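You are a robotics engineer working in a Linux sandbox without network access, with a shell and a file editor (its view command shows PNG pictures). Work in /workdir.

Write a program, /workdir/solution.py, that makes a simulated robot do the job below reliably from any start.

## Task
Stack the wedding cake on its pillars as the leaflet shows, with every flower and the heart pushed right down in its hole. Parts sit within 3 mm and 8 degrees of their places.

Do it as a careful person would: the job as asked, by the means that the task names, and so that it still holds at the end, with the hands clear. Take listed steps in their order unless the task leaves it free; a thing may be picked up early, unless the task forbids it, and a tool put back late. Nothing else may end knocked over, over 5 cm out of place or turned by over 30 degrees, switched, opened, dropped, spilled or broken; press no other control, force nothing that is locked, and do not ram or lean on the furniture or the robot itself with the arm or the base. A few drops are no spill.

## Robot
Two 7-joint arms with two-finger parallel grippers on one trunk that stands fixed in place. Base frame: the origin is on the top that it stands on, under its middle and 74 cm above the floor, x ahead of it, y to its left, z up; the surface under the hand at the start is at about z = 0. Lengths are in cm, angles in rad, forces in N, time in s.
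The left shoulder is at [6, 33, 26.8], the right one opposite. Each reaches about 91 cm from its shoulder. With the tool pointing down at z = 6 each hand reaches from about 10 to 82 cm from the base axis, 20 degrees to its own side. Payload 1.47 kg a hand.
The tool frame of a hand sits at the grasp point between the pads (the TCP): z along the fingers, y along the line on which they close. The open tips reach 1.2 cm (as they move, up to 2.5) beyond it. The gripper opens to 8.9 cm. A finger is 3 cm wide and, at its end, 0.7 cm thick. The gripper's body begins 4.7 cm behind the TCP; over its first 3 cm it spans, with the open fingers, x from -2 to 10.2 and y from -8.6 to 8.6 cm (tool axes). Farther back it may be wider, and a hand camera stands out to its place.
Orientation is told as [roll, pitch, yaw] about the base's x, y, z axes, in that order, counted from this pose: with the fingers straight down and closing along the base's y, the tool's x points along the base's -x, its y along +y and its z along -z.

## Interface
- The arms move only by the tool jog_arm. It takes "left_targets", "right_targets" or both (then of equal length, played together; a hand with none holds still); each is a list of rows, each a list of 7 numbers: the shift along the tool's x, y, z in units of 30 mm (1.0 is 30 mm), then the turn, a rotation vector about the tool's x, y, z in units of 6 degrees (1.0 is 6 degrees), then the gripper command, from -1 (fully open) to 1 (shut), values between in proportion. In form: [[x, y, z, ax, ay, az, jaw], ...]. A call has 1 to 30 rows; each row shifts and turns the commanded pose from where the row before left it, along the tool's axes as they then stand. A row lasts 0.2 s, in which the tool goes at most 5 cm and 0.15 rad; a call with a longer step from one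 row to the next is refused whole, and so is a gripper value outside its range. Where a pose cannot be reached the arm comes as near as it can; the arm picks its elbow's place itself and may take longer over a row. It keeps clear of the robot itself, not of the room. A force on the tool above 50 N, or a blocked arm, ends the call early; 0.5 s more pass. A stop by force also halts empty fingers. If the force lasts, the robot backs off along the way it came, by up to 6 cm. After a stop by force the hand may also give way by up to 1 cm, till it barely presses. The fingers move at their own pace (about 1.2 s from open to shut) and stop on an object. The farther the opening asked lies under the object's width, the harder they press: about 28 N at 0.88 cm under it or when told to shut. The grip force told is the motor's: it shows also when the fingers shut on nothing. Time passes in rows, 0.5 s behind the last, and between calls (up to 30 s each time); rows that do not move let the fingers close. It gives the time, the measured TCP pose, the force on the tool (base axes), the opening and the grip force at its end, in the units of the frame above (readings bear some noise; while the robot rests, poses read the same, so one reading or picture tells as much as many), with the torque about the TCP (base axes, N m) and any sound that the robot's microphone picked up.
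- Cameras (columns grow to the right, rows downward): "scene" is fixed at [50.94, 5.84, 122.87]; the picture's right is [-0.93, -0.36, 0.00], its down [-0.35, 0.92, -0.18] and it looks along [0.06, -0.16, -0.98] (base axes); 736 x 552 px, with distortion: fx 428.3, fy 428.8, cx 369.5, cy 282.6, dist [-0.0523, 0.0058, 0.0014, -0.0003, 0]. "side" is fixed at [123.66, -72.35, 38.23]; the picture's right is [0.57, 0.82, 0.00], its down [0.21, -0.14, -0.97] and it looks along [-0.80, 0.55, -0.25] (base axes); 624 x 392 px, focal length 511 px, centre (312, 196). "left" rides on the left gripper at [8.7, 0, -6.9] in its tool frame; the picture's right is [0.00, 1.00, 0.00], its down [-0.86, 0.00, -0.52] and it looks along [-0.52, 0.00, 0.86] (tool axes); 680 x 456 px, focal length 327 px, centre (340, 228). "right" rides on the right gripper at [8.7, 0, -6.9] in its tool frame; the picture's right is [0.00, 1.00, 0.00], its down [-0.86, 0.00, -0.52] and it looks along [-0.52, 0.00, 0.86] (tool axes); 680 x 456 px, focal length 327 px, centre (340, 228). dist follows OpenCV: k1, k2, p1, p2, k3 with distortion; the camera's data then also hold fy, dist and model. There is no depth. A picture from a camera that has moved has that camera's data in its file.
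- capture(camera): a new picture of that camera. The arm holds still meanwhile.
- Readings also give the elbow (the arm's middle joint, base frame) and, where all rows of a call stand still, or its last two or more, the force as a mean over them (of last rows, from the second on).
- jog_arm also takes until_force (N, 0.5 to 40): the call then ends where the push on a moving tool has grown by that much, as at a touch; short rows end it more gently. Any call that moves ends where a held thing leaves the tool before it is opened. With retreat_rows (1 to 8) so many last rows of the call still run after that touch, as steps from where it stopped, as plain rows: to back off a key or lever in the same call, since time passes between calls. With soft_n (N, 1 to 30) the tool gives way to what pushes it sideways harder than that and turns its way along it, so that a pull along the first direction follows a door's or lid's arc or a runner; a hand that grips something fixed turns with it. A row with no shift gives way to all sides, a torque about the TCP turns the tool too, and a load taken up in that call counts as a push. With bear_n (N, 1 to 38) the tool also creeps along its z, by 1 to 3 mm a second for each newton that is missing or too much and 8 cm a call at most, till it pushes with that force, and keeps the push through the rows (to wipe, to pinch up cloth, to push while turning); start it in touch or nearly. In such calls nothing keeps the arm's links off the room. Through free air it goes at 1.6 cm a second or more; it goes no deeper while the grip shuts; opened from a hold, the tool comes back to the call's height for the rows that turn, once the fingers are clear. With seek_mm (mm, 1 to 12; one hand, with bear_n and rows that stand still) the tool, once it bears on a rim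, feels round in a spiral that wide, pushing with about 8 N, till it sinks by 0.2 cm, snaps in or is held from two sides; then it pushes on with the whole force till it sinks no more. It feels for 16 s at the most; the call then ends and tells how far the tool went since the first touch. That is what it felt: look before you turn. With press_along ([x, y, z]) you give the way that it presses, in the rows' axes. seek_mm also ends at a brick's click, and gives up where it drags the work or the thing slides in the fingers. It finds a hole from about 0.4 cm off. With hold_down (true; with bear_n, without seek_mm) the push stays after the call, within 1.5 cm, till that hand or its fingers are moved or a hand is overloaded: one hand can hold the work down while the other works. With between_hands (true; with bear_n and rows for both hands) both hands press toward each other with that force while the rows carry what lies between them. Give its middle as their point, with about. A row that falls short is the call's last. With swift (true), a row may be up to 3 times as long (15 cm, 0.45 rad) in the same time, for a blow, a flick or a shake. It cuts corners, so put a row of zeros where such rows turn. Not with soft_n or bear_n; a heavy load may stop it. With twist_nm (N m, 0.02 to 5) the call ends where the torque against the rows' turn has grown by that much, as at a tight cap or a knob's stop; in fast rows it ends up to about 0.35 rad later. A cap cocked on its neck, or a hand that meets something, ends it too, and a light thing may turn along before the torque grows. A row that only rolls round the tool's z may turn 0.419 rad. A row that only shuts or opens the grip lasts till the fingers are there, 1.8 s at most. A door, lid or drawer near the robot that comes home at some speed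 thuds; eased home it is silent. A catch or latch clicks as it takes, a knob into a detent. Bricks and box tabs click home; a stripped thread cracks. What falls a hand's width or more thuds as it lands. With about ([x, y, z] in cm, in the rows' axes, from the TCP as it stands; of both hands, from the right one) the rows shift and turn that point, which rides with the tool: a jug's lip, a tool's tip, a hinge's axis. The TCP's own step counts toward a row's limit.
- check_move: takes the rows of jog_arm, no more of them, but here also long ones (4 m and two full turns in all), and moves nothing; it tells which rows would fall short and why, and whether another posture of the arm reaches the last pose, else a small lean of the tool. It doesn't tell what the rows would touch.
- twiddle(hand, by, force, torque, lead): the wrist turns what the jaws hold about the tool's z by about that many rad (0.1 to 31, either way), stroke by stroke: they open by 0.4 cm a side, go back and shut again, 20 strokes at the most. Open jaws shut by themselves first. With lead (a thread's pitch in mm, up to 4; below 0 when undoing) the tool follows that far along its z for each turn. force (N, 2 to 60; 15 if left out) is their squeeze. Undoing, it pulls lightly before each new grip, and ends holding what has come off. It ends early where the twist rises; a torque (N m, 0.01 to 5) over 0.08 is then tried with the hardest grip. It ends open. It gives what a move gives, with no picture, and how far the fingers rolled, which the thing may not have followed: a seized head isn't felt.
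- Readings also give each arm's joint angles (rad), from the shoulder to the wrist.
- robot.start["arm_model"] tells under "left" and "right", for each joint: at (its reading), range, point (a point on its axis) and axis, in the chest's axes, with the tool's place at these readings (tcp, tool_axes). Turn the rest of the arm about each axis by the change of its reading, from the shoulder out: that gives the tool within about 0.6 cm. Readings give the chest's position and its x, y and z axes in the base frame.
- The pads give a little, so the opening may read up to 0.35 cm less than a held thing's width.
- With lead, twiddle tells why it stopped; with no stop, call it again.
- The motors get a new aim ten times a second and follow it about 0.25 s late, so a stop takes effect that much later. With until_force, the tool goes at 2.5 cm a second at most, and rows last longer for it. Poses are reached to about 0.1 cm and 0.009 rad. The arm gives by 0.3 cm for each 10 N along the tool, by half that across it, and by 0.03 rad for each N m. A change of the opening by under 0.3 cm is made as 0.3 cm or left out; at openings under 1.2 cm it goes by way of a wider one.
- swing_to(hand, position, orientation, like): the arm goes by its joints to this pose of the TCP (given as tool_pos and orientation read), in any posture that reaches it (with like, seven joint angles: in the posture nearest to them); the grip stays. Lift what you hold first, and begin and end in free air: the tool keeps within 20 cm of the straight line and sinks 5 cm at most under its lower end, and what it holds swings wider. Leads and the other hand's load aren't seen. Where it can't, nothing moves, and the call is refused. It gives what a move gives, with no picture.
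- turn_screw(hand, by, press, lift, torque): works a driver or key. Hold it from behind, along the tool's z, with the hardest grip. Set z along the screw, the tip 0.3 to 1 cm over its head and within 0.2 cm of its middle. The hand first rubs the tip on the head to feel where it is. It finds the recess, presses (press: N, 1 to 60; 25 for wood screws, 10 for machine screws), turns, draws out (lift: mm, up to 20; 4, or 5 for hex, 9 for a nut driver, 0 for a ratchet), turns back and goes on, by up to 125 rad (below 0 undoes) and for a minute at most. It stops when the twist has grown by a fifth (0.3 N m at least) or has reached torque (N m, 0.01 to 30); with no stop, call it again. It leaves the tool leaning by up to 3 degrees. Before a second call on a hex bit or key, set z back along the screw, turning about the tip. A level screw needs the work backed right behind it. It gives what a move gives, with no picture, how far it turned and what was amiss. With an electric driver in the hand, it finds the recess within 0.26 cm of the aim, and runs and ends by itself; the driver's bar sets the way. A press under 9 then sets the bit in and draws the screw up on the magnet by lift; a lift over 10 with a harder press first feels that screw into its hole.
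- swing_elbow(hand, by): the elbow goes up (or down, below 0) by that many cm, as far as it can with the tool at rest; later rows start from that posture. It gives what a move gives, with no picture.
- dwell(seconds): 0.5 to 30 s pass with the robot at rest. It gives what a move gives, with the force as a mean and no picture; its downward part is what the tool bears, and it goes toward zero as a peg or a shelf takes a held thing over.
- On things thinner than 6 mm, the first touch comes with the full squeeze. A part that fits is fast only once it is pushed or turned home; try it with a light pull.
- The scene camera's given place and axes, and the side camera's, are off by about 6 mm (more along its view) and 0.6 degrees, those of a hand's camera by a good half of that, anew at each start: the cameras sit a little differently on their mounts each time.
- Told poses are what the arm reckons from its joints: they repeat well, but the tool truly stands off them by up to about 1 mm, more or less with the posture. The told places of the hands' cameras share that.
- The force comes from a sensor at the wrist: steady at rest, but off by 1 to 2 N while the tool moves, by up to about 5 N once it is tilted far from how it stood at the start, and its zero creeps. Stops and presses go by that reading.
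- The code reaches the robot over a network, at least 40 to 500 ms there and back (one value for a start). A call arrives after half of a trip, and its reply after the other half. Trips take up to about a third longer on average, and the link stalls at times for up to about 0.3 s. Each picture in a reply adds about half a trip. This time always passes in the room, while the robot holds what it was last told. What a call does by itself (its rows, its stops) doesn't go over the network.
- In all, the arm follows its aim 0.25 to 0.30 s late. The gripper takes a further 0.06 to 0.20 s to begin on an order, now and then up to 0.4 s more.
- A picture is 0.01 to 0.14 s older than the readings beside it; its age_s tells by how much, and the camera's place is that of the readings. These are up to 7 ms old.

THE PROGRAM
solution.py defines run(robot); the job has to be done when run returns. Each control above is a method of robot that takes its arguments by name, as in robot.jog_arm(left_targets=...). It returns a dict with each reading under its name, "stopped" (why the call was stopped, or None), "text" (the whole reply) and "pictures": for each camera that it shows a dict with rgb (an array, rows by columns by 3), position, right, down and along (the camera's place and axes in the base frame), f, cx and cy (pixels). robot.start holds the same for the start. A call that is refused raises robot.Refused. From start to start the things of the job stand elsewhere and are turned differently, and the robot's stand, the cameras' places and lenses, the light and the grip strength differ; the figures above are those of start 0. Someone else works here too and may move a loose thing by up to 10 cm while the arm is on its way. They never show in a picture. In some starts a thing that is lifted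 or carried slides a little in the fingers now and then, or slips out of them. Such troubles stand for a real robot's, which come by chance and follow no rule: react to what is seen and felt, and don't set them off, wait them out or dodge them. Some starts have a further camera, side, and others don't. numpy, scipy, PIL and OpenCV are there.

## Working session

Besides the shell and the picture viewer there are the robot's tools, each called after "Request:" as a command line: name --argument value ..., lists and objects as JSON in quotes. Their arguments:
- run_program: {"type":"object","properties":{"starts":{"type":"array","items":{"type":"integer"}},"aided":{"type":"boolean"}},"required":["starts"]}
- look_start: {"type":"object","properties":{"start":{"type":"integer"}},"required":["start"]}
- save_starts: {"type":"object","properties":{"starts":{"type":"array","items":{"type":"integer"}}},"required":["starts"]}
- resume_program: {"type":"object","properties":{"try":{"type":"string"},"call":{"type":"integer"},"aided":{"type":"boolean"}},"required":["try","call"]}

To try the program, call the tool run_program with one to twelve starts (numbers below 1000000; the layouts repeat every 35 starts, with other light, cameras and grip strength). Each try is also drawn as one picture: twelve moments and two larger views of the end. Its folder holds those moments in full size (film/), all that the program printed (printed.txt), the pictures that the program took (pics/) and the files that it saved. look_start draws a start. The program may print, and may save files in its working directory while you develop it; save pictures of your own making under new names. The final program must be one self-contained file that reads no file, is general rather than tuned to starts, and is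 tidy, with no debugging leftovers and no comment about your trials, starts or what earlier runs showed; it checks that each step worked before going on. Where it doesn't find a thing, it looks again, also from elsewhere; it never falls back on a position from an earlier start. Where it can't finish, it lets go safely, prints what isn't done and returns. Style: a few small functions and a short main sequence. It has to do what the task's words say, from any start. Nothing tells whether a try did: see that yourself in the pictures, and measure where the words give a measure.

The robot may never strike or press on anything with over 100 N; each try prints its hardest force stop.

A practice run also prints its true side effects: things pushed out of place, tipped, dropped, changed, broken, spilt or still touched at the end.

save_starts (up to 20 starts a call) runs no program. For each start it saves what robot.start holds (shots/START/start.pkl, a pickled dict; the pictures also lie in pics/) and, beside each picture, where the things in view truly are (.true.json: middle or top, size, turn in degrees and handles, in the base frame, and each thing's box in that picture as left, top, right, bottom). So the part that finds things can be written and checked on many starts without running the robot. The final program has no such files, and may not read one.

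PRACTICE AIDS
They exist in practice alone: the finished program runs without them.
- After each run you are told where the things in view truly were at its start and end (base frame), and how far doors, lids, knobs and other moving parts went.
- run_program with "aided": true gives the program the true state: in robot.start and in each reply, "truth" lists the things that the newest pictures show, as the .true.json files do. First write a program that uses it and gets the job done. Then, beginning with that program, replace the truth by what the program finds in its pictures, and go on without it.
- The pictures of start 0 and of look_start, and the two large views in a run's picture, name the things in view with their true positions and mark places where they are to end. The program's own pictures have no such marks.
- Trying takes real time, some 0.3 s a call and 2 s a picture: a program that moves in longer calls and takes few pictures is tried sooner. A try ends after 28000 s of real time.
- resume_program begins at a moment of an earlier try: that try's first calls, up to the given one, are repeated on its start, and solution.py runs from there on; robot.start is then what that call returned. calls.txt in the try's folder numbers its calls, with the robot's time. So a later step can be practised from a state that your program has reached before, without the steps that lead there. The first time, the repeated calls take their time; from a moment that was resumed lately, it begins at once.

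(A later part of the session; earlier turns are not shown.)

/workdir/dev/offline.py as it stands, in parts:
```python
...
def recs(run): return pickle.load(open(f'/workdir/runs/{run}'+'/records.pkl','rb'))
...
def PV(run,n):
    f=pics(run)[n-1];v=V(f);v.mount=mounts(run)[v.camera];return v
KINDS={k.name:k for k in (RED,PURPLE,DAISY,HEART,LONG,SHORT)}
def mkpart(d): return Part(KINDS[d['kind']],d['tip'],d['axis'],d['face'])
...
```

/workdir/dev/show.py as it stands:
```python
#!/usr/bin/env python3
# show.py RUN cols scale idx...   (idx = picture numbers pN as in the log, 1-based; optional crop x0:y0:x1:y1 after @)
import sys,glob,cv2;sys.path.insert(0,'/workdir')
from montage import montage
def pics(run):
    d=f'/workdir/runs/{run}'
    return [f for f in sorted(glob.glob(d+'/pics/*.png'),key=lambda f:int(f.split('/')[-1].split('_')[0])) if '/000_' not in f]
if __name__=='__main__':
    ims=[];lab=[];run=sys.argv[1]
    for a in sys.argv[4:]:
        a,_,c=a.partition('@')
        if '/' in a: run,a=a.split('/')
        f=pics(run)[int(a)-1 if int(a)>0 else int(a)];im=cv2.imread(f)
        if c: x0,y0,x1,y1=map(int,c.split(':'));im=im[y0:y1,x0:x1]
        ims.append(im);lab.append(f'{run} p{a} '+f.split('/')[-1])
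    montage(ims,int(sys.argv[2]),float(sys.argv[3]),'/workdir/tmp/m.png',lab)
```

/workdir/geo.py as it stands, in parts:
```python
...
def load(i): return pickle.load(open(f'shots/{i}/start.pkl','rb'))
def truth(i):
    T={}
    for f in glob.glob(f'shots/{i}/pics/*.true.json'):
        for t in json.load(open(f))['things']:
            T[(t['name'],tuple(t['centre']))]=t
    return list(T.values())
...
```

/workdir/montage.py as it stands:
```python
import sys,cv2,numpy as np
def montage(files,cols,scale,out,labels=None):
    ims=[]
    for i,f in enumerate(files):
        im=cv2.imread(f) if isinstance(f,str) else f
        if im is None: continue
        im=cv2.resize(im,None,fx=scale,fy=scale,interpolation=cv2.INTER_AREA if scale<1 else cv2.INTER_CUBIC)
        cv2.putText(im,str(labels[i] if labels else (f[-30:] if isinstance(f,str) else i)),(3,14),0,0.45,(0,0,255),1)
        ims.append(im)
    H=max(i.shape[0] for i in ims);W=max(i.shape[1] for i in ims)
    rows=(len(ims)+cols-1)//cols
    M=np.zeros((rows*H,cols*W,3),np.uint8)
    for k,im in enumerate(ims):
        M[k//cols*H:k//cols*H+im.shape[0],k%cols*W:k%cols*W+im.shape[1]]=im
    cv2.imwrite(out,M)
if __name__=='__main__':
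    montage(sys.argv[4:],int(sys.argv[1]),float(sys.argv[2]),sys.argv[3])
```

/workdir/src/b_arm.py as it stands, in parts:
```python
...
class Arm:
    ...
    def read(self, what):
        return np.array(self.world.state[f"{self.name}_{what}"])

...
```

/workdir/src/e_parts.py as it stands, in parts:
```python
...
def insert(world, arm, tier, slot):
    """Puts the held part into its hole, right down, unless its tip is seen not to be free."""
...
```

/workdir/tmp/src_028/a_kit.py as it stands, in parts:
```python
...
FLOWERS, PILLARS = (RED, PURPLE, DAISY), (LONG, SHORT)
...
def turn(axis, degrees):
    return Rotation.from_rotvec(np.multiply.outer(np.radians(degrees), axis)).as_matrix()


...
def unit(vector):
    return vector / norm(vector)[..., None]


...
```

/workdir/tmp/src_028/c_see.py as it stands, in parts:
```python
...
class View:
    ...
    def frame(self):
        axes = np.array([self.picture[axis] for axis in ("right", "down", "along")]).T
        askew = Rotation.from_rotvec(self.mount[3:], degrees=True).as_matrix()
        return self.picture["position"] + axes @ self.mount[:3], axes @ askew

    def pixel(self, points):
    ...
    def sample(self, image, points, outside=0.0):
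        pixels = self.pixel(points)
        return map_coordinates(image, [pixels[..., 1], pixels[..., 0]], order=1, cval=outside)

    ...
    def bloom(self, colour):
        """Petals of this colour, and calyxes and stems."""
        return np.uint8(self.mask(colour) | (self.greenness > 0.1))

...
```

```bash
cd /workdir && python3 - <<'E'
import glob,re
for d in sorted(glob.glob('runs/028_*')):
    c=[l.split() for l in open(d+'/calls.txt') if l[0].isdigit()]
    s=''.join(x[3][0] if x[3]!='check_move' else 'k' for x in c)
    sights=[m.start() for m in re.finditer(r'(?<=s)cc',s)]
    again=[m.start() for m in re.finditer(r'(?<=s)cc(?=s)',s)]
    print(d[9:],len(s),c[-1][1],'sights',len(sights),'not followed by push',again, 'pushes',[len(m.group(1)) for m in re.finditer(r'scc(j+)',s)])
E
grep -h -A0 "RETRY" runs/02[67]_*/log.txt | cut -c1-140
```

```text
start327963 358 571.6 sights 16 not followed by push [] pushes [4, 4, 6, 4, 6, 5, 4, 4, 4, 4, 4, 4, 4, 4, 4, 4]
start446206 362 567.9 sights 16 not followed by push [] pushes [4, 4, 4, 4, 6, 5, 4, 4, 4, 4, 4, 4, 4, 4, 4, 4]
start569022 366 582.1 sights 16 not followed by push [] pushes [4, 4, 5, 4, 4, 4, 4, 4, 4, 4, 4, 4, 4, 4, 4, 4]
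start642887 364 608.3 sights 16 not followed by push [] pushes [4, 4, 4, 4, 4, 5, 4, 4, 4, 4, 4, 4, 4, 4, 4, 4]
start68282 396 616.2 sights 16 not followed by push [] pushes [4, 4, 4, 5, 4, 4, 4, 4, 4, 4, 4, 4, 4, 4, 4, 4]
start749389 401 815.0 sights 16 not followed by push [] pushes [4, 4, 4, 4, 4, 4, 4, 4, 4, 4, 4, 4, 4, 4, 4, 4]
start782786 390 622.0 sights 16 not followed by push [] pushes [4, 4, 4, 4, 4, 4, 4, 4, 4, 4, 4, 4, 4, 4, 4, 4]
start826871 345 576.7 sights 16 not followed by push [] pushes [4, 4, 4, 4, 4, 4, 4, 4, 4, 4, 4, 4, 4, 4, 4, 4]
start883560 343 585.3 sights 16 not followed by push [] pushes [4, 4, 4, 5, 4, 4, 4, 4, 4, 4, 4, 4, 4, 4, 4, 4]
start885732 387 671.2 sights 16 not followed by push [] pushes [4, 4, 5, 6, 6, 6, 4, 4, 4, 4, 4, 4, 4, 4, 4, 4]
start924913 345 559.8 sights 16 not followed by push [] pushes [4, 4, 4, 4, 5, 4, 4, 4, 4, 4, 4, 4, 4, 4, 4, 4]
start946990 451 759.8 sights 25 not followed by push [358, 363, 368, 373, 378, 387, 392, 397, 402, 407] pushes [5, 4, 6, 4, 4, 4, 4, 4, 4, 4, 4, 4, 4, 4, 4]
[241|p68|364s|30m] RETRY Trouble('a short pillar is nowhere to be seen')
--
[325|p86|504s|41m] RETRY Trouble('the right hand finds no clear way')
--
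[330|p88|512s|41m] RETRY Trouble('the right hand finds no clear way')
--
[334|p90|517s|42m] RETRY Trouble('the right hand finds no clear way')
--
[338|p92|524s|42m] RETRY Trouble('the right hand finds no clear way')
--
[342|p94|530s|42m] RETRY Trouble('the right hand finds no clear way')
--
[244|p64|373s|31m] RETRY Trouble('a small rose does not go into its hole')
--
[40|p18|79s|5m] RETRY Trouble('a large rose is not where it was')
```

```bash
cd /workdir && for f in $(grep -l "RETRY" runs/02[67]_*/log.txt); do echo $f; done; f=$(grep -l "is not where it was" runs/02[67]_*/log.txt); grep -B3 -A8 "is not where" $f | cut -c1-200;  f=$(grep -l "does not go into" runs/02[67]_*/log.txt); grep -B22 -A12 "does not go into" $f | grep -v " view " | cut -c1-170
```

```text
runs/026_start310804/log.txt
runs/026_start408782/log.txt
runs/027_start307722/log.txt
[36|p17|72s|4m]   stem large rose [ 62.46 -44.01   3.66] [ 0.01 -0.07 -1.  ] 0.36
[36|p17|72s|4m] examine large rose (array([ 62.46, -44.01,   3.85]), array([-0., -0., -1.]))
[40|p18|79s|5m] before pick large rose seen False cost 0.12 axis [0. 0. 1.] z [ 0.  0. -1.]
[40|p18|79s|5m] RETRY Trouble('a large rose is not where it was')
[46|p20|90s|5m] stock [0, 1, 2, 3, 4, 5, 6, 8, 9, 10, 11, 12, 13, 14, 15] [] [ 65.2 -28.4] [49.4 -3.4]
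[53|p23|104s|6m]   stem large rose [ 62.47 -44.     3.65] [ 0.01 -0.07 -1.  ] 0.49
[53|p23|104s|6m] examine large rose (array([ 62.47, -44.  ,   3.85]), array([-0., -0., -1.]))
[58|p24|114s|6m] before pick large rose seen True cost 1.58 axis [0.21 0.   0.98] z [ 0.15  0.15 -0.98]
[60|p24|120s|7m]   gripped 3.35 16.5 [-0.2 -0.5 -0.1]
[65|p25|130s|8m]   view right 0 1 None
[66|p26|130s|8m]   view left 0 2 1.0
[66|p26|130s|8m] sight large rose tip [ 0.18 -0.09 -0.15] head [ 0.07  0.   -0.12] gap 3.35
[206|p53|327s|27m] examine small rose (array([ 45.91, -35.87,   1.7 ]), array([-0.41,  0.86, -0.32]))
[210|p54|334s|28m] before pick small rose seen True cost 1.61 axis [-1.   -0.    0.03] z [ 0.1  -0.26 -0.96]
[212|p54|338s|28m]   gripped 2.83 16.3 [-0.4 -0.1  0.1]
[218|p56|349s|29m] sight small rose tip [-0.04 -0.06 -0.6 ] head [-0.07 -0.    0.04] gap 2.83
[223|p58|354s|29m] sight small rose tip [0.03 0.02 0.02] head [0.01 0.   0.13] gap 2.83
[225|p58|356s|29m]   push 3 depth 1.05 of 1.1 False [ 0.1 -0.4  1.2] 2.83
[229|p60|359s|30m] sight small rose tip [ 0.05  0.   -0.  ] head [ 0.04 -0.03  0.03] gap 2.83
[231|p60|361s|30m]   push 3 depth 1.0 of 1.05 False [0. 0. 1.] 2.83
[235|p62|364s|30m] sight small rose tip [-0.02 -0.03  0.02] head [-0.02  0.01  0.02] gap 2.83
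[237|p62|367s|31m]   push 3 depth 1.13 of 1.04 False [-0.1 -0.2  1. ] 2.83
[241|p64|369s|31m] sight small rose tip [ 0.03  0.03 -0.05] head [ 0.02 -0.    0.02] gap 2.83
[243|p64|372s|31m]   push 3 depth 0.96 of 0.98 False [ 0.4 -0.1  1.1] 2.83
[244|p64|373s|31m] RETRY Trouble('a small rose does not go into its hole')
[247|p64|382s|32m] laid down [ 46.  -36.4   1.5] [-1.    0.01 -0.09] tilt -16.0 drop 0.15
[255|p66|391s|33m] stock [0, 4, 8, 9, 10, 12, 13] [] [ 65.  -28.3] [46.8 -6.3]
[261|p69|401s|33m]   stem small rose [ 45.71 -36.35   1.19] [-0.99 -0.   -0.14] 1.55
[261|p69|401s|33m] examine small rose (array([ 45.92, -36.37,   1.27]), array([-1.  ,  0.01, -0.09]))
[264|p70|405s|34m] before pick small rose seen True cost 1.35 axis [-0.99 -0.   -0.1 ] z [ 0.19 -0.   -0.98]
[266|p70|410s|34m]   gripped 2.8 16.8 [-0.2 -0.2  0.3]
[269|p70|415s|34m] laid down [ 46.  -36.3   1.5] [-0.99  0.01 -0.1 ] tilt -12.0 drop 0.15
[277|p73|427s|35m]   stem small rose [ 45.76 -36.33   1.12] [-0.94 -0.   -0.33] 1.51
[277|p73|427s|35m] examine small rose (array([ 46.01, -36.38,   1.37]), array([-0.94,  0.02, -0.35]))
[279|p74|430s|35m] before pick small rose seen True cost 1.5 axis [-1.    0.    0.03] z [ 0.32 -0.01 -0.95]
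[281|p74|434s|35m]   gripped 2.8 16.4 [ 0.2 -0.1  0.1]
```

```bash
cd /workdir && cat > tmp/r4.py <<'E'
exec(open('/workdir/dev/offline.py').read())
ims=[];lab=[];vals=[]
for run in sorted(glob.glob('/workdir/runs/02[4-7]_*')):
    run=run.split('/')[-1]
    try: R=recs(run)
    except Exception: continue
    for n,w,r in R:
        if w[0]!='before pick': continue
        p=mkpart(r['part'])
        if p.kind in PILLARS: continue
        v=PV(run,n)
        spokes = turn(unit(p.head - v.frame[0]), np.arange(0, 360, 30.0)) @ v.frame[1][:, 0]
        pts = p.head + np.multiply.outer([0.2, 0.45, 0.7], spokes) * p.kind.width / 2
        vals.append((v.sample(np.float32(v.bloom(p.kind.colour)), pts).mean(),run,n,p.kind.name,pts))
vals.sort(key=lambda x:x[0]);print(len(vals),[(round(float(x[0]),2),x[1][4:],x[3]) for x in vals[:12]])
for val,run,n,k,pts in vals[:5]:
    v=PV(run,n);im=np.ascontiguousarray(v.picture['rgb'][...,::-1]).copy();m=cv2.cvtColor(v.bloom(KINDS[k].colour)*255,cv2.COLOR_GRAY2BGR)
    for u in v.pixel(pts).reshape(-1,2): cv2.circle(im,tuple(np.round(u).astype(int)),1,(0,255,0),-1)
    c=np.round(v.pixel(pts).reshape(-1,2).mean(0)).astype(int)
    ims.append(np.vstack([x[c[1]-80:c[1]+80,c[0]-100:c[0]+100] for x in(im,m)]));lab.append(f'{run[4:]} {val:.2f}')
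montage(ims,5,1.3,'/workdir/tmp/m.png',lab)
E
python3 tmp/r4.py
```

```text
169 [(0.0, 'start307722', 'large rose'), (0.51, 'start951499', 'daisy'), (0.62, 'start261293', 'daisy'), (0.72, 'start408782', 'small rose'), (0.73, 'start370263', 'small rose'), (0.73, 'start581190', 'daisy'), (0.81, 'start324864', 'small rose'), (0.81, 'start674840', 'daisy'), (0.81, 'start408782', 'small rose'), (0.81, 'start324864', 'small rose'), (0.83, 'start324864', 'daisy'), (0.84, 'start408782', 'small rose')]
```

View /workdir/tmp/m.png

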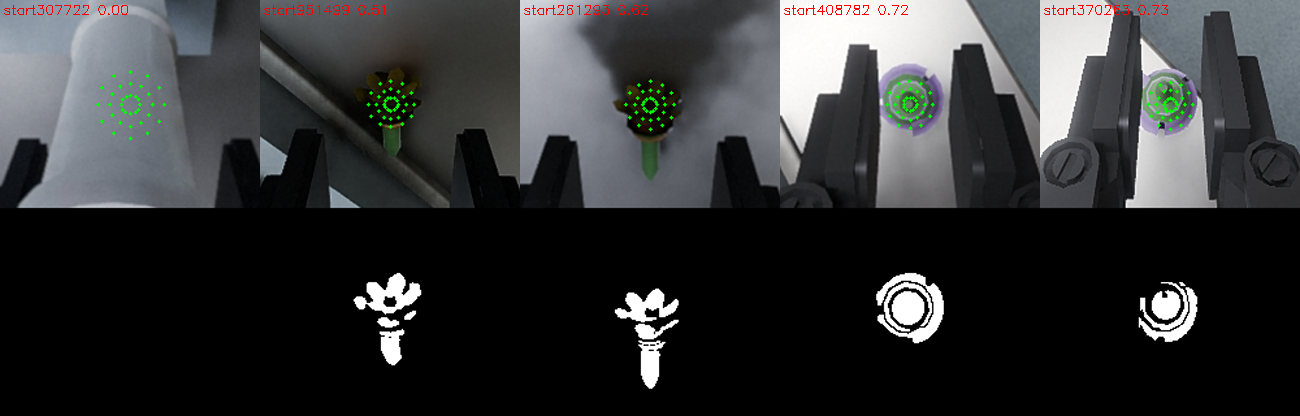

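```bash
cd /workdir && python3 dev/show.py 027_start307722 3 0.7 17 18 24; sed -n 34,44p runs/027_start307722/calls.txt; python3 - <<'E'
import sys;sys.path.insert(0,'/workdir/dev');sys.path.insert(0,'/workdir')
from show import pics
for n in(17,18,24): f=pics('027_start307722')[n-1];print(f,open(f[:-3]+'json').read())
E
grep -n "STOPPED\|REFUSED" runs/027_start307722/log.txt | head
```

```text
34 69.0 s capture
35 72.1 s swing_to
36 72.4 s capture
37 74.8 s jog_arm
38 76.4 s swing_to
39 78.8 s swing_to
40 79.2 s capture
41 81.2 s jog_arm
42 83.6 s swing_to
43 86.7 s swing_to
44 87.1 s capture
/workdir/runs/027_start307722/pics/047_right.png {"position": [64.44, -26.82, 24.57], "right": [0.9944, -0.1057, -0.0012], "down": [-0.0803, -0.7632, 0.6411], "along": [-0.0687, -0.6375, -0.7674], "f": 327.3, "cx": 340.0, "cy": 228.0, "age_s": 0.047}
/workdir/runs/027_start307722/pics/052_right.png {"position": [68.59, -37.93, 16.77], "right": [0.7082, -0.7061, 0.0032], "down": [-0.6046, -0.6041, 0.5192], "along": [-0.3646, -0.3697, -0.8546], "f": 327.3, "cx": 340.0, "cy": 228.0, "age_s": 0.027}
/workdir/runs/027_start307722/pics/075_right.png {"position": [55.29, -51.29, 14.77], "right": [-0.707, 0.7072, -0.0009], "down": [0.5158, 0.5165, 0.6835], "along": [0.4839, 0.4827, -0.73], "f": 327.3, "cx": 340.0, "cy": 228.0, "age_s": 0.034}
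```

View /workdir/tmp/m.png

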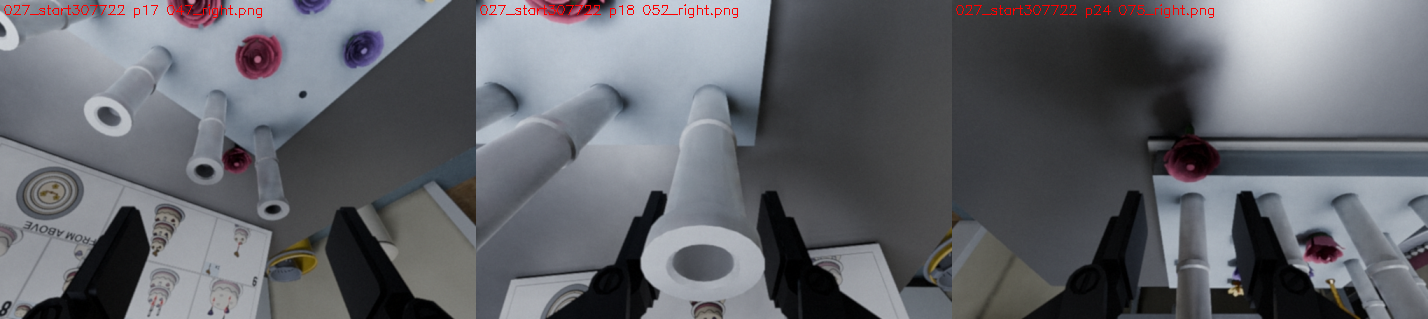

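```bash
cd /workdir && python3 dev/release.py && diff tmp/release_028.py solution.py; cp solution.py tmp/release_029.py; python3 -m pyflakes solution.py 2>/dev/null; awk 'length>130' solution.py | wc -l; python3 - <<'E'
import sys,glob,random;sys.path.insert(0,'/workdir')
import geo
used={int(d.split('start')[1]) for d in glob.glob('runs/*_start*')}
recent={}
for d in glob.glob('runs/02[4-8]_*'): recent[int(d.split('start')[1])%35]=recent.get(int(d.split('start')[1])%35,0)+1
o=[]
for i in range(35):
    T={t['name']:t for t in geo.truth(i)};y=T['bottom cake tier']['yaw'];o.append((i,round((y-90-90+60)%120-60),recent.get(i,0)))
print(sorted(o,key=lambda x:abs(x[1])))
E
```

```text
long pick 23
unused def run
long route 24
1591 lines; over 130: 0 over 140: 0 max 130 | log False []
235a236,240
> def screened(point, eyes, solids, beyond):
>     """Whether something stands between a point and each eye, more than `beyond` away from the point."""
>     return clearance(np.linspace(point + beyond * unit(eyes - point), eyes, 40, axis=-2), 0.5, solids) < 0
> 
> 
472,473c477,478
<     def aim_camera(self, at, distance, yaw, pitch):
<         """Brings the hand's camera to look at a point, as nearly as it can from the way asked."""
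---
>     def aim_camera(self, at, distance, yaw, pitch, hole=None):
>         """Brings the hand's camera to look at a point, as nearly as it can from the way asked and with `hole` in sight."""
475c480
<         rotations = tool(yaw + off_yaw, 90 - pitch - off_pitch - CAMERA_SLANT)
---
>         rotations, solids = tool(yaw + off_yaw, 90 - pitch - off_pitch - CAMERA_SLANT), self.obstacles()
477,480c482,486
<         positions = at - rotations @ CAMERA_AT - sights * (distance + farther)[:, None]
<         solids = self.obstacles()
<         hidden = clearance(at - sights[:, None] * np.arange(4, distance, 1.5)[:, None], 0.5, solids) < 0
<         costs = np.abs(off_yaw) / 30 + np.abs(off_pitch) / 15 + farther / 8 + 2 * hidden
---
>         eyes = at - sights * (distance + farther)[:, None]
>         costs = np.abs(off_yaw) / 30 + np.abs(off_pitch) / 15 + farther / 8 + 2 * screened(at, at - sights * distance, solids, 4)
>         if hole is not None:
>             costs += 4 * self.world.hides(hole, eyes)
>         positions = eyes - rotations @ CAMERA_AT
920a927,930
>     def hides(self, hole, eyes):
>         """Whether a flower, a pillar or anything else that is known covers a hole as seen from each eye."""
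>         return screened(hole, eyes, self.solids(), 1.5)
> 
1196,1197c1206,1207
< def watch(world, point, twist=0):
<     """Sets the left camera to see a point from the side, if there is a way."""
---
> def watch(world, hole, twist=0):
>     """Sets the left camera to see a hole, and what hangs over it, from the side if there is a way."""
1199c1209
<         world.left.aim_camera(point + 2 * UP, 27, twist - 90, 22)
---
>         world.left.aim_camera(hole + 2 * UP, 27, twist - 90, 22, hole)
1216c1226,1227
<         if view.shows(np.array([hole, part.tip])).all() and view.line_up(hole, part.kind.hole):
---
>         in_sight = view.shows(np.array([hole, part.tip])).all() and not world.hides(hole, view.frame[0])
>         if in_sight and view.line_up(hole, part.kind.hole):
0
[(23, -11, 2), (30, -13, 1), (17, -38, 1), (3, 41, 1), (4, -41, 2), (8, -41, 1), (12, -41, 2), (24, -41, 1), (0, -42, 0), (2, -42, 1), (15, 42, 1), (11, -43, 1), (29, -43, 1), (7, -44, 1), (9, -44, 1), (19, -44, 0), (21, -44, 0), (25, -44, 1), (32, -44, 1), (5, -45, 1), (18, -45, 1), (26, -45, 1), (10, -46, 1), (22, 46, 1), (33, -46, 1), (28, -47, 1), (34, -48, 2), (13, -49, 3), (16, -49, 1), (27, -49, 1), (6, 50, 1), (31, -51, 1), (14, -52, 0), (1, -53, 0), (20, 54, 1)]
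```

Request:
run_program --starts '[946990,356085,508258,703902]'

```text
start 946990: the program ran to its end; ended at 692 s after 400 calls; force stops 0; side effects: none; picture: runs/029_start946990/film.png
truly, at the start (base frame, cm): bottom cake tier middle [46.6, -6.5, 4.4], turned 47.0 degrees; large sugar rose middle [69.4, -36.6, 3.6], turned 135.0 degrees; large sugar rose middle [65.2, -32.4, 3.6], turned 135.0 degrees; large sugar rose middle [61.0, -28.1, 3.6], turned 135.0 degrees; long cake pillar middle [65.5, -40.6, 7.4], turned 135.0 degrees; long cake pillar middle [61.2, -36.3, 7.4], turned 135.0 degrees; long cake pillar middle [57.0, -32.1, 7.4], turned 135.0 degrees; middle cake tier middle [23.1, 6.5, 7.0], turned 144.0 degrees; small sugar rose middle [73.4, -32.7, 3.4], turned 135.0 degrees; small sugar rose middle [61.3, -45.0, 2.2], turned -146.0 degrees; small sugar rose middle [64.9, -24.2, 3.4], turned 135.0 degrees; short cake pillar middle [60.7, -19.9, 6.6], turned 135.0 degrees; short cake pillar middle [56.7, -23.9, 6.6], turned 135.0 degrees; short cake pillar middle [52.7, -27.9, 6.6], turned 135.0 degrees; top cake tier middle [22.6, 26.8, 6.7], turned 144.0 degrees; yellow sugar daisy middle [77.4, -28.7, 3.2], turned 135.0 degrees
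truly, at the end (base frame, cm): bottom cake tier middle [46.6, -6.5, 4.4], turned 47.0 degrees; large sugar rose middle [48.4, 0.9, 8.7], turned 135.0 degrees; large sugar rose middle [39.5, -8.6, 8.7], turned 136.0 degrees; large sugar rose middle [52.1, -11.6, 8.7], turned 135.0 degrees; long cake pillar middle [42.2, -2.3, 7.7], turned 128.0 degrees; long cake pillar middle [52.4, -4.7, 7.7], turned 134.0 degrees; long cake pillar middle [45.2, -12.3, 7.7], turned 134.0 degrees; middle cake tier middle [46.7, -6.4, 17.3], turned 166.0 degrees; small sugar rose middle [47.9, -1.4, 21.0], turned 143.0 degrees; small sugar rose middle [50.4, -10.0, 21.0], turned -163.0 degrees; small sugar rose middle [41.7, -7.9, 21.0], turned 136.0 degrees; short cake pillar middle [43.6, -3.4, 20.4], turned 165.0 degrees; short cake pillar middle [50.8, -5.2, 20.4], turned 120.0 degrees; short cake pillar middle [45.6, -10.6, 20.4], turned 134.0 degrees; top cake tier middle [46.7, -6.4, 28.8], turned 167.0 degrees; yellow sugar daisy middle [47.4, -3.4, 32.0], turned 145.0 degrees

start 356085: the program ran to its end; ended at 612 s after 376 calls; force stops 0; side effects: none; picture: runs/029_start356085/film.png
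truly, at the start (base frame, cm): bottom cake tier middle [46.6, -6.5, 4.4], turned 47.0 degrees; large sugar rose middle [69.4, -36.6, 3.6], turned 135.0 degrees; large sugar rose middle [65.2, -32.4, 3.6], turned 135.0 degrees; large sugar rose middle [61.0, -28.1, 3.6], turned 135.0 degrees; long cake pillar middle [65.5, -40.6, 7.4], turned 135.0 degrees; long cake pillar middle [61.2, -36.3, 7.4], turned 135.0 degrees; long cake pillar middle [57.0, -32.1, 7.4], turned 135.0 degrees; middle cake tier middle [23.1, 6.5, 7.0], turned 144.0 degrees; small sugar rose middle [73.4, -32.7, 3.4], turned 135.0 degrees; small sugar rose middle [61.3, -45.0, 2.2], turned -146.0 degrees; small sugar rose middle [64.9, -24.2, 3.4], turned 135.0 degrees; short cake pillar middle [60.7, -19.9, 6.6], turned 135.0 degrees; short cake pillar middle [56.7, -23.9, 6.6], turned 135.0 degrees; short cake pillar middle [52.7, -27.9, 6.6], turned 135.0 degrees; top cake tier middle [22.6, 26.8, 6.7], turned 144.0 degrees; yellow sugar daisy middle [77.4, -28.7, 3.2], turned 135.0 degrees
truly, at the end (base frame, cm): bottom cake tier middle [46.6, -6.5, 4.4], turned 47.0 degrees; large sugar rose middle [48.3, 0.9, 8.7], turned 136.0 degrees; large sugar rose middle [39.4, -8.6, 8.7], turned 135.0 degrees; large sugar rose middle [52.1, -11.6, 8.7], turned 136.0 degrees; long cake pillar middle [42.3, -2.4, 7.8], turned 134.0 degrees; long cake pillar middle [52.4, -4.8, 7.7], turned 134.0 degrees; long cake pillar middle [45.3, -12.3, 7.7], turned 134.0 degrees; middle cake tier middle [46.7, -6.5, 17.3], turned 167.0 degrees; small sugar rose middle [47.8, -1.4, 21.0], turned 135.0 degrees; small sugar rose middle [50.5, -10.0, 21.0], turned 169.0 degrees; small sugar rose middle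 [41.7, -8.0, 21.0], turned 137.0 degrees; short cake pillar middle [43.5, -3.6, 20.4], turned 120.0 degrees; short cake pillar middle [50.8, -5.3, 20.4], turned 120.0 degrees; short cake pillar middle [45.7, -10.7, 20.4], turned 121.0 degrees; top cake tier middle [46.7, -6.5, 28.8], turned 167.0 degrees; yellow sugar daisy middle [47.3, -3.4, 32.0], turned 137.0 degrees

start 508258: the program ran to its end; ended at 555 s after 351 calls; force stops 0; side effects: none; picture: runs/029_start508258/film.png
truly, at the start (base frame, cm): bottom cake tier middle [46.6, -5.2, 4.4], turned 49.0 degrees; large sugar rose middle [69.4, -36.6, 3.6], turned 135.0 degrees; large sugar rose middle [65.2, -32.4, 3.6], turned 135.0 degrees; large sugar rose middle [61.0, -28.1, 3.6], turned 135.0 degrees; long cake pillar middle [65.5, -40.6, 7.4], turned 135.0 degrees; long cake pillar middle [61.2, -36.3, 7.4], turned 135.0 degrees; long cake pillar middle [57.0, -32.1, 7.4], turned 135.0 degrees; middle cake tier middle [21.7, 8.1, 7.0], turned 135.0 degrees; small sugar rose middle [73.4, -32.7, 3.4], turned 135.0 degrees; small sugar rose middle [69.2, -28.4, 3.4], turned 135.0 degrees; small sugar rose middle [64.9, -24.2, 3.4], turned 135.0 degrees; short cake pillar middle [60.7, -19.9, 6.6], turned 135.0 degrees; short cake pillar middle [56.7, -23.9, 6.6], turned 135.0 degrees; short cake pillar middle [52.7, -27.9, 6.6], turned 135.0 degrees; top cake tier middle [24.3, 28.3, 6.7], turned 135.0 degrees; yellow sugar daisy middle [77.4, -28.7, 3.2], turned 135.0 degrees
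truly, at the end (base frame, cm): bottom cake tier middle [46.6, -5.2, 4.4], turned 49.0 degrees; large sugar rose middle [48.1, 2.1, 8.7], turned 135.0 degrees; large sugar rose middle [39.5, -7.7, 8.7], turned 139.0 degrees; large sugar rose middle [52.2, -10.2, 8.7], turned 135.0 degrees; long cake pillar middle [42.1, -1.3, 7.7], turned 126.0 degrees; long cake pillar middle [52.2, -3.3, 7.7], turned 135.0 degrees; long cake pillar middle [45.4, -11.1, 7.7], turned 135.0 degrees; middle cake tier middle [46.6, -5.2, 17.3], turned 169.0 degrees; small sugar rose middle [47.6, -0.1, 21.0], turned 139.0 degrees; small sugar rose middle [41.6, -6.9, 21.0], turned 138.0 degrees; small sugar rose middle [50.4, -8.6, 21.0], turned 136.0 degrees; short cake pillar middle [43.3, -2.3, 20.4], turned 133.0 degrees; short cake pillar middle [50.6, -3.9, 20.4], turned 120.0 degrees; short cake pillar middle [45.7, -9.4, 20.4], turned 133.0 degrees; top cake tier middle [46.6, -5.2, 28.8], turned 169.0 degrees; yellow sugar daisy middle [47.2, -2.2, 32.0], turned 141.0 degrees

start 703902: the program ran to its end; ended at 832 s after 494 calls; force stops 0; side effects: none; picture: runs/029_start703902/film.png
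truly, at the start (base frame, cm): bottom cake tier middle [46.9, -6.3, 4.4], turned 142.0 degrees; large sugar rose middle [69.4, -36.6, 3.6], turned 135.0 degrees; large sugar rose middle [65.2, -32.4, 3.6], turned 135.0 degrees; large sugar rose middle [61.0, -28.1, 3.6], turned 135.0 degrees; long cake pillar middle [65.5, -40.6, 7.4], turned 135.0 degrees; long cake pillar middle [61.2, -36.3, 7.4], turned 135.0 degrees; long cake pillar middle [57.0, -32.1, 7.4], turned 135.0 degrees; middle cake tier middle [20.4, 8.7, 7.0], turned 132.0 degrees; small sugar rose middle [69.9, -8.8, 2.2], turned -154.0 degrees; small sugar rose middle [69.2, -28.4, 3.4], turned 135.0 degrees; small sugar rose middle [64.9, -24.2, 3.4], turned 135.0 degrees; short cake pillar middle [60.7, -19.9, 6.6], turned 135.0 degrees; short cake pillar middle [56.7, -23.9, 6.6], turned 135.0 degrees; short cake pillar middle [52.7, -27.9, 6.6], turned 135.0 degrees; top cake tier middle [23.8, 28.7, 6.7], turned 132.0 degrees; yellow sugar daisy middle [81.4, -26.2, 0.8], turned -151.0 degrees
truly, at the end (base frame, cm): bottom cake tier middle [46.9, -6.3, 4.4], turned 142.0 degrees; large sugar rose middle [51.5, -0.4, 8.7], turned 137.0 degrees; large sugar rose middle [39.5, -5.2, 8.7], turned 135.0 degrees; large sugar rose middle [49.6, -13.3, 8.7], turned 135.0 degrees; long cake pillar middle [44.7, -0.7, 7.7], turned 127.0 degrees; long cake pillar middle [52.8, -7.2, 7.7], turned 135.0 degrees; long cake pillar middle [43.1, -11.0, 7.7], turned 135.0 degrees; middle cake tier middle [46.8, -6.2, 17.3], turned 142.0 degrees; small sugar rose middle [48.8, -11.1, 21.0], turned -85.0 degrees; small sugar rose middle [50.1, -2.2, 21.0], turned 137.0 degrees; small sugar rose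 middle [41.7, -5.5, 21.0], turned 144.0 degrees; short cake pillar middle [45.2, -2.3, 20.4], turned 166.0 degrees; short cake pillar middle [51.1, -6.9, 20.4], turned 125.0 degrees; short cake pillar middle [44.1, -9.6, 20.4], turned 104.0 degrees; top cake tier middle [46.9, -6.2, 28.8], turned 142.0 degrees; yellow sugar daisy middle [48.0, -9.1, 32.0], turned 153.0 degrees
```

```bash
cd /workdir && cat > dev/ends.py <<'E'
import sys,glob,re,cv2,numpy as np
sys.path[:0]=['/workdir','/workdir/dev']
from show import pics
from montage import montage
ims=[];lab=[]
for d in sorted(glob.glob(f'/workdir/runs/{sys.argv[1]}_*')):
    run=d.split('/')[-1]
    c=[l.split() for l in open(d+'/calls.txt') if l[0].isdigit()]
    s=''.join(x[3][0] if x[3]!='check_move' else 'k' for x in c)
    print(run[9:],len(s),'printed:',open(d+'/printed.txt').read().strip() if glob.glob(d+'/printed.txt') else '','| again',[m.start() for m in re.finditer(r'(?<=s)cc(?=s)',s)],'pushes',''.join(str(len(m.group(1))) for m in re.finditer(r'scc(j+)',s)))
    P=pics(run);left=[f for f in P if 'left' in f][-1]
    ims.append(np.vstack([cv2.imread(P[-1])[110:340,220:460],cv2.imread(left)[120:290,220:460]]));lab.append(run[9:])
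montage(ims,6,1.0,'/workdir/tmp/m.png',lab)
E
python3 dev/ends.py 029; python3 - <<'E'
c=[l.split() for l in open('/workdir/runs/029_start703902/calls.txt') if l[0].isdigit()]
s=''.join(x[3][0] if x[3]!='check_move' else 'k' for x in c)
for i in range(0,len(s),100): print(i,s[i:i+100])
E
```

```text
356085 376 printed:  | again [] pushes 4456544444444444
508258 351 printed:  | again [] pushes 4444444444444446
703902 485 printed:  | again [436] pushes 444444444444444
946990 400 printed:  | again [] pushes 5464444444444444
0 sscscscscscscscscscscscscjsscjjjsssccjjjjcsscjjjsssccjjjjcsscjjjsssccjjjjcjsscjjjsssccjjjjcsscjjjsss
100 ccjjjjcsscjjjsssccjjjjcjscjjsssskccjdjjdjjjjjssjscsjscscscscscjscjscscscscscscscscscscscjscjjjssjjjs
200 cscscssssjjjcjjjsssssjjjscscscjsscjjjsssccjjjjcjssjjjsscjjjsssccjjjjcsscjjjsssccjjjjcjssjjjsscjjjsss
300 sccjjjjcsscjjjsssccjjjjcsscjjjsssccjjjjcjscjjsskccjdjjdjjjjjsjscscscscjsscjjjssjjjscscscsscjjjsssscc
400 jjjjcssscscscsjscscscscscjscjjjsssssccscjjjjcssscjjjssssccjjjjcjsscjjjsssccjjjjcjscss
```

View /workdir/tmp/m.png

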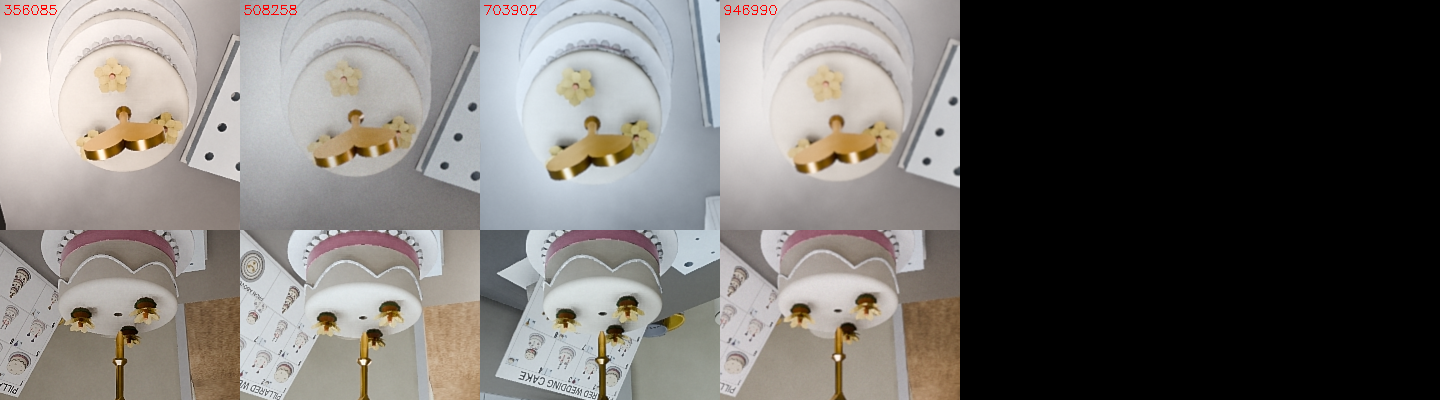

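```bash
cd /workdir && python3 - <<'E'
c=[l.split() for l in open('/workdir/runs/029_start703902/calls.txt') if l[0].isdigit()]
n=0;o=[]
for x in c:
    if x[3]=='capture': n+=1;o.append(f'{x[0]}:p{n}')
print(' '.join(t for t in o if 150<int(t.split(':')[0])<245 or 370<int(t.split(':')[0])<445))
E
python3 dev/show.py 029_start703902 6 0.42 $(seq 39 62)
```

```text
154:p41 156:p42 158:p43 160:p44 162:p45 165:p46 168:p47 170:p48 172:p49 174:p50 176:p51 178:p52 180:p53 182:p54 184:p55 186:p56 188:p57 191:p58 201:p59 203:p60 205:p61 213:p62 226:p63 228:p64 230:p65 234:p66 241:p67 242:p68 374:p97 384:p98 386:p99 388:p100 391:p101 399:p102 400:p103 405:p104 409:p105 411:p106 413:p107 417:p108 419:p109 421:p110 423:p111 425:p112 428:p113 437:p114 438:p115 440:p116
```

View /workdir/tmp/m.png

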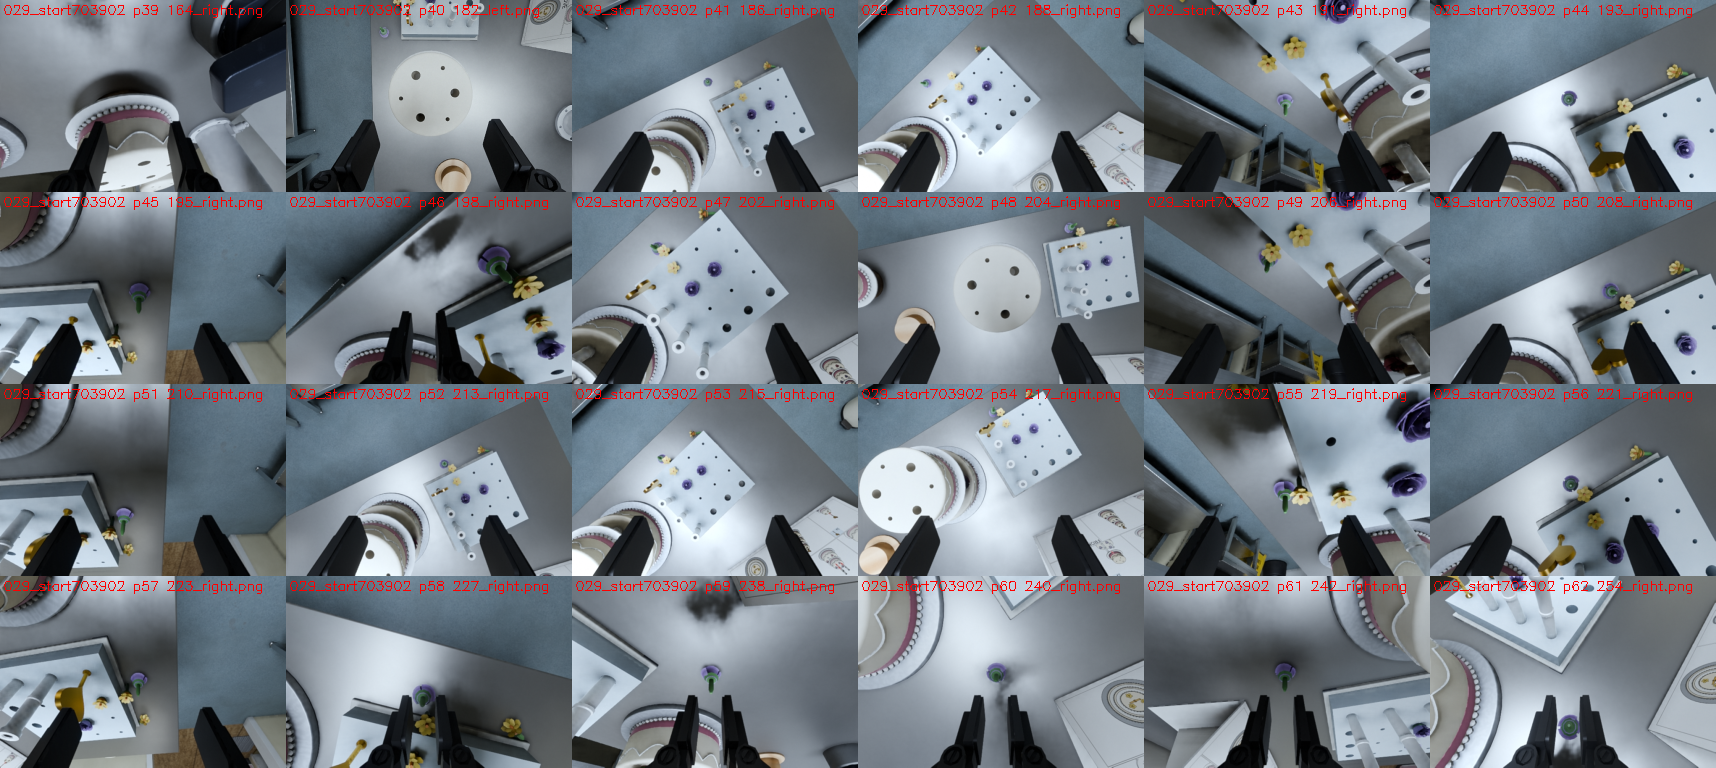

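```bash
cd /workdir && python3 - <<'E'
import glob,re
for d in sorted(glob.glob('runs/02[89]_*')):
    c=[l.split() for l in open(d+'/calls.txt') if l[0].isdigit()]
    s=''.join(x[3][0] if x[3]!='check_move' else 'k' for x in c)
    print(d[5:],'picks',len(re.findall(r'(?<=[sj])cjjj(?=s)',s)),'abandoned',[m.start() for m in re.finditer(r'js+cjs+cs+c',s)])
E
grep -l "not where it was" runs/*/log.txt; sed -n '/def pick/,/def take/p' src/e_parts.py | head -5
```

```text
028_start327963 picks 16 abandoned []
028_start446206 picks 16 abandoned []
028_start569022 picks 16 abandoned []
028_start642887 picks 16 abandoned []
028_start68282 picks 17 abandoned []
028_start749389 picks 16 abandoned []
028_start782786 picks 17 abandoned []
028_start826871 picks 16 abandoned []
028_start883560 picks 16 abandoned []
028_start885732 picks 16 abandoned []
028_start924913 picks 16 abandoned []
028_start946990 picks 16 abandoned []
029_start356085 picks 16 abandoned []
029_start508258 picks 16 abandoned []
029_start703902 picks 19 abandoned [162]
029_start946990 picks 16 abandoned [166]
runs/012_start1/log.txt
runs/012_start22/log.txt
runs/027_start307722/log.txt
def pick(world, arm, part, solids):
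    """Takes a part and lifts it clear, unless it is no longer there."""
    kind, (at, width, _) = part.kind, grip_place(part)
    positions, rotations, costs = grasps(part)
    costs += 4 * sum(np.einsum("nij,ij->n", rotations, failed) > 2.85 for failed in arm.failed_grasps)
```

```bash
cd /workdir && grep -h -B2 "not where it was" runs/012_start1/log.txt runs/012_start22/log.txt | cut -c1-150 | head -20; python3 - <<'E'
c=[l.split() for l in open('/workdir/runs/029_start946990/calls.txt') if l[0].isdigit()]
n=0;o=[]
for x in c:
    if x[3]=='capture': n+=1;o.append(f'{x[0]}:p{n}')
print(' '.join(t for t in o if 150<int(t.split(':')[0])<205))
E
python3 dev/show.py 029_start946990 5 0.45 $(seq 43 52)
```

```text
[51|p24|98s|6m] examine daisy [[75.8, -18.2, 0.1], [75.8, -18.2, 0.1], [75.9, -18.2, -0.0]] (array([ 75.82, -18.14,   0.35]), array([-0.03,  0.05,  1.
[55|p25|107s|7m] before pick daisy seen False 0.21 cost 0.97 axis [ 0.83 -0.   -0.56] z [ 0.45 -0.73 -0.51]
[55|p25|107s|7m] RETRY Trouble('a daisy is not where it was')
--
[128|p46|214s|15m] DONE small rose
[132|p47|221s|16m] before pick long pillar seen False 0.0 cost 0.0 axis [0. 0. 1.] z [ 0.  0. -1.]
[132|p47|221s|16m] RETRY Trouble('a long pillar is not where it was')
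154:p40 158:p41 160:p42 162:p43 164:p44 166:p45 169:p46 172:p47 174:p48 176:p49 178:p50 180:p51 182:p52 184:p53 186:p54 188:p55 190:p56 194:p57 201:p58 202:p59
```

View /workdir/tmp/m.png

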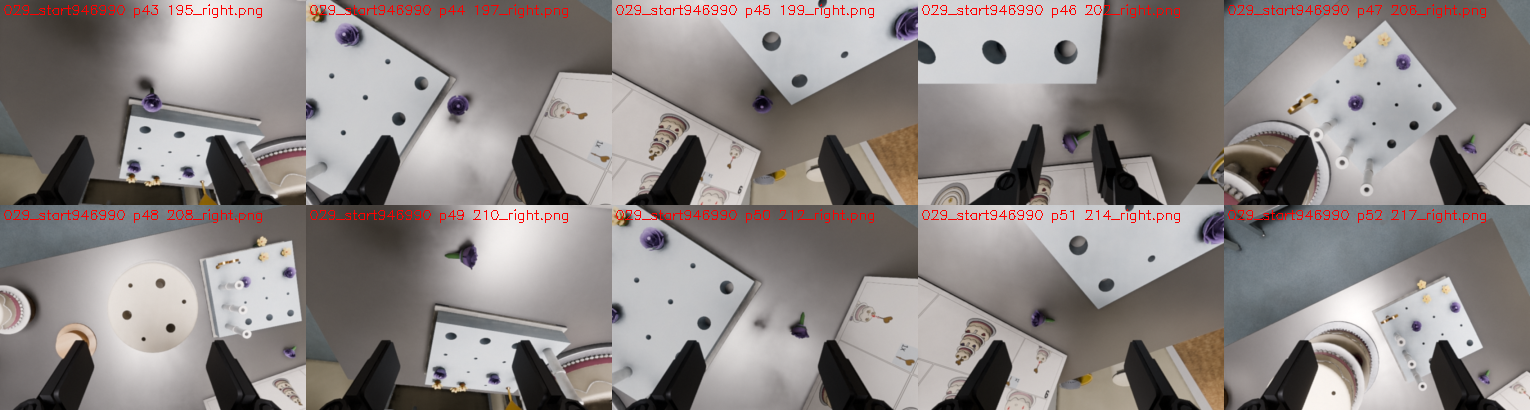

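```bash
cd /workdir && python3 - <<'E'
import sys,json;sys.path[:0]=['/workdir','/workdir/dev']
from show import pics
for run,ns in (('028_start946990',range(43,48)),('029_start946990',range(43,47)),('029_start356085',range(43,48))):
    c=[l.split() for l in open(f'/workdir/runs/{run}/calls.txt') if l[0].isdigit()]
    caps=[i for i,x in enumerate(c) if x[3]=='capture']
    for n in ns:
        j=json.load(open(pics(run)[n-1][:-3]+'json'));print(run,n,j['position'],j['along'],[(x[1],x[3][:2]) for x in c[caps[n-2]+1:caps[n-1]+1]])
E
python3 dev/show.py 028_start946990 4 0.6 45 46 029_start946990/45 46 029_start356085/45 46 029_start703902/45 46
```

```text
028_start946990 43 [54.43, -56.41, 19.6] [0.3429, 0.5419, -0.7673] [('294.7', 'sw'), ('294.9', 'ca')]
028_start946990 44 [62.25, -45.0, 24.52] [-0.0347, 0.0054, -0.9994] [('298.1', 'sw'), ('298.4', 'ca')]
028_start946990 45 [59.77, -31.52, 19.61] [0.0867, -0.6386, -0.7647] [('301.6', 'sw'), ('301.8', 'ca')]
028_start946990 46 [69.03, -40.63, 16.57] [-0.4468, -0.2609, -0.8558] [('303.9', 'jo'), ('306.1', 'sw'), ('306.3', 'ca')]
028_start946990 47 [59.14, -9.83, 34.96] [-0.514, 0.0009, -0.8578] [('309.0', 'jo'), ('311.2', 'jo'), ('312.6', 'jo'), ('316.5', 'sw'), ('319.0', 'sw'), ('320.3', 'sw'), ('320.5', 'ca')]
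029_start946990 43 [54.41, -56.31, 19.71] [0.3417, 0.5472, -0.764] [('289.1', 'sw'), ('289.4', 'ca')]
029_start946990 44 [62.22, -45.11, 24.52] [-0.0329, 0.0107, -0.9994] [('292.5', 'sw'), ('292.8', 'ca')]
029_start946990 45 [59.71, -31.54, 19.69] [0.0857, -0.6378, -0.7654] [('296.0', 'sw'), ('296.2', 'ca')]
029_start946990 46 [67.5, -38.8, 16.59] [-0.3622, -0.3664, -0.857] [('298.3', 'jo'), ('300.2', 'sw'), ('300.5', 'ca')]
029_start356085 43 [54.17, -56.41, 19.75] [0.3438, 0.5456, -0.7643] [('277.2', 'sw'), ('277.3', 'ca')]
029_start356085 44 [62.02, -45.08, 24.62] [-0.0361, 0.0089, -0.9993] [('280.4', 'sw'), ('280.6', 'ca')]
029_start356085 45 [59.62, -31.69, 19.74] [0.0835, -0.6356, -0.7675] [('283.6', 'sw'), ('283.8', 'ca')]
029_start356085 46 [67.47, -38.84, 16.51] [-0.3688, -0.3662, -0.8542] [('285.8', 'jo'), ('287.6', 'sw'), ('287.7', 'ca')]
029_start356085 47 [59.05, -10.13, 35.05] [-0.5151, 0.0016, -0.8571] [('290.3', 'jo'), ('292.2', 'jo'), ('293.5', 'jo'), ('297.3', 'sw'), ('300.1', 'sw'), ('302.0', 'sw'), ('302.2', 'ca')]
```

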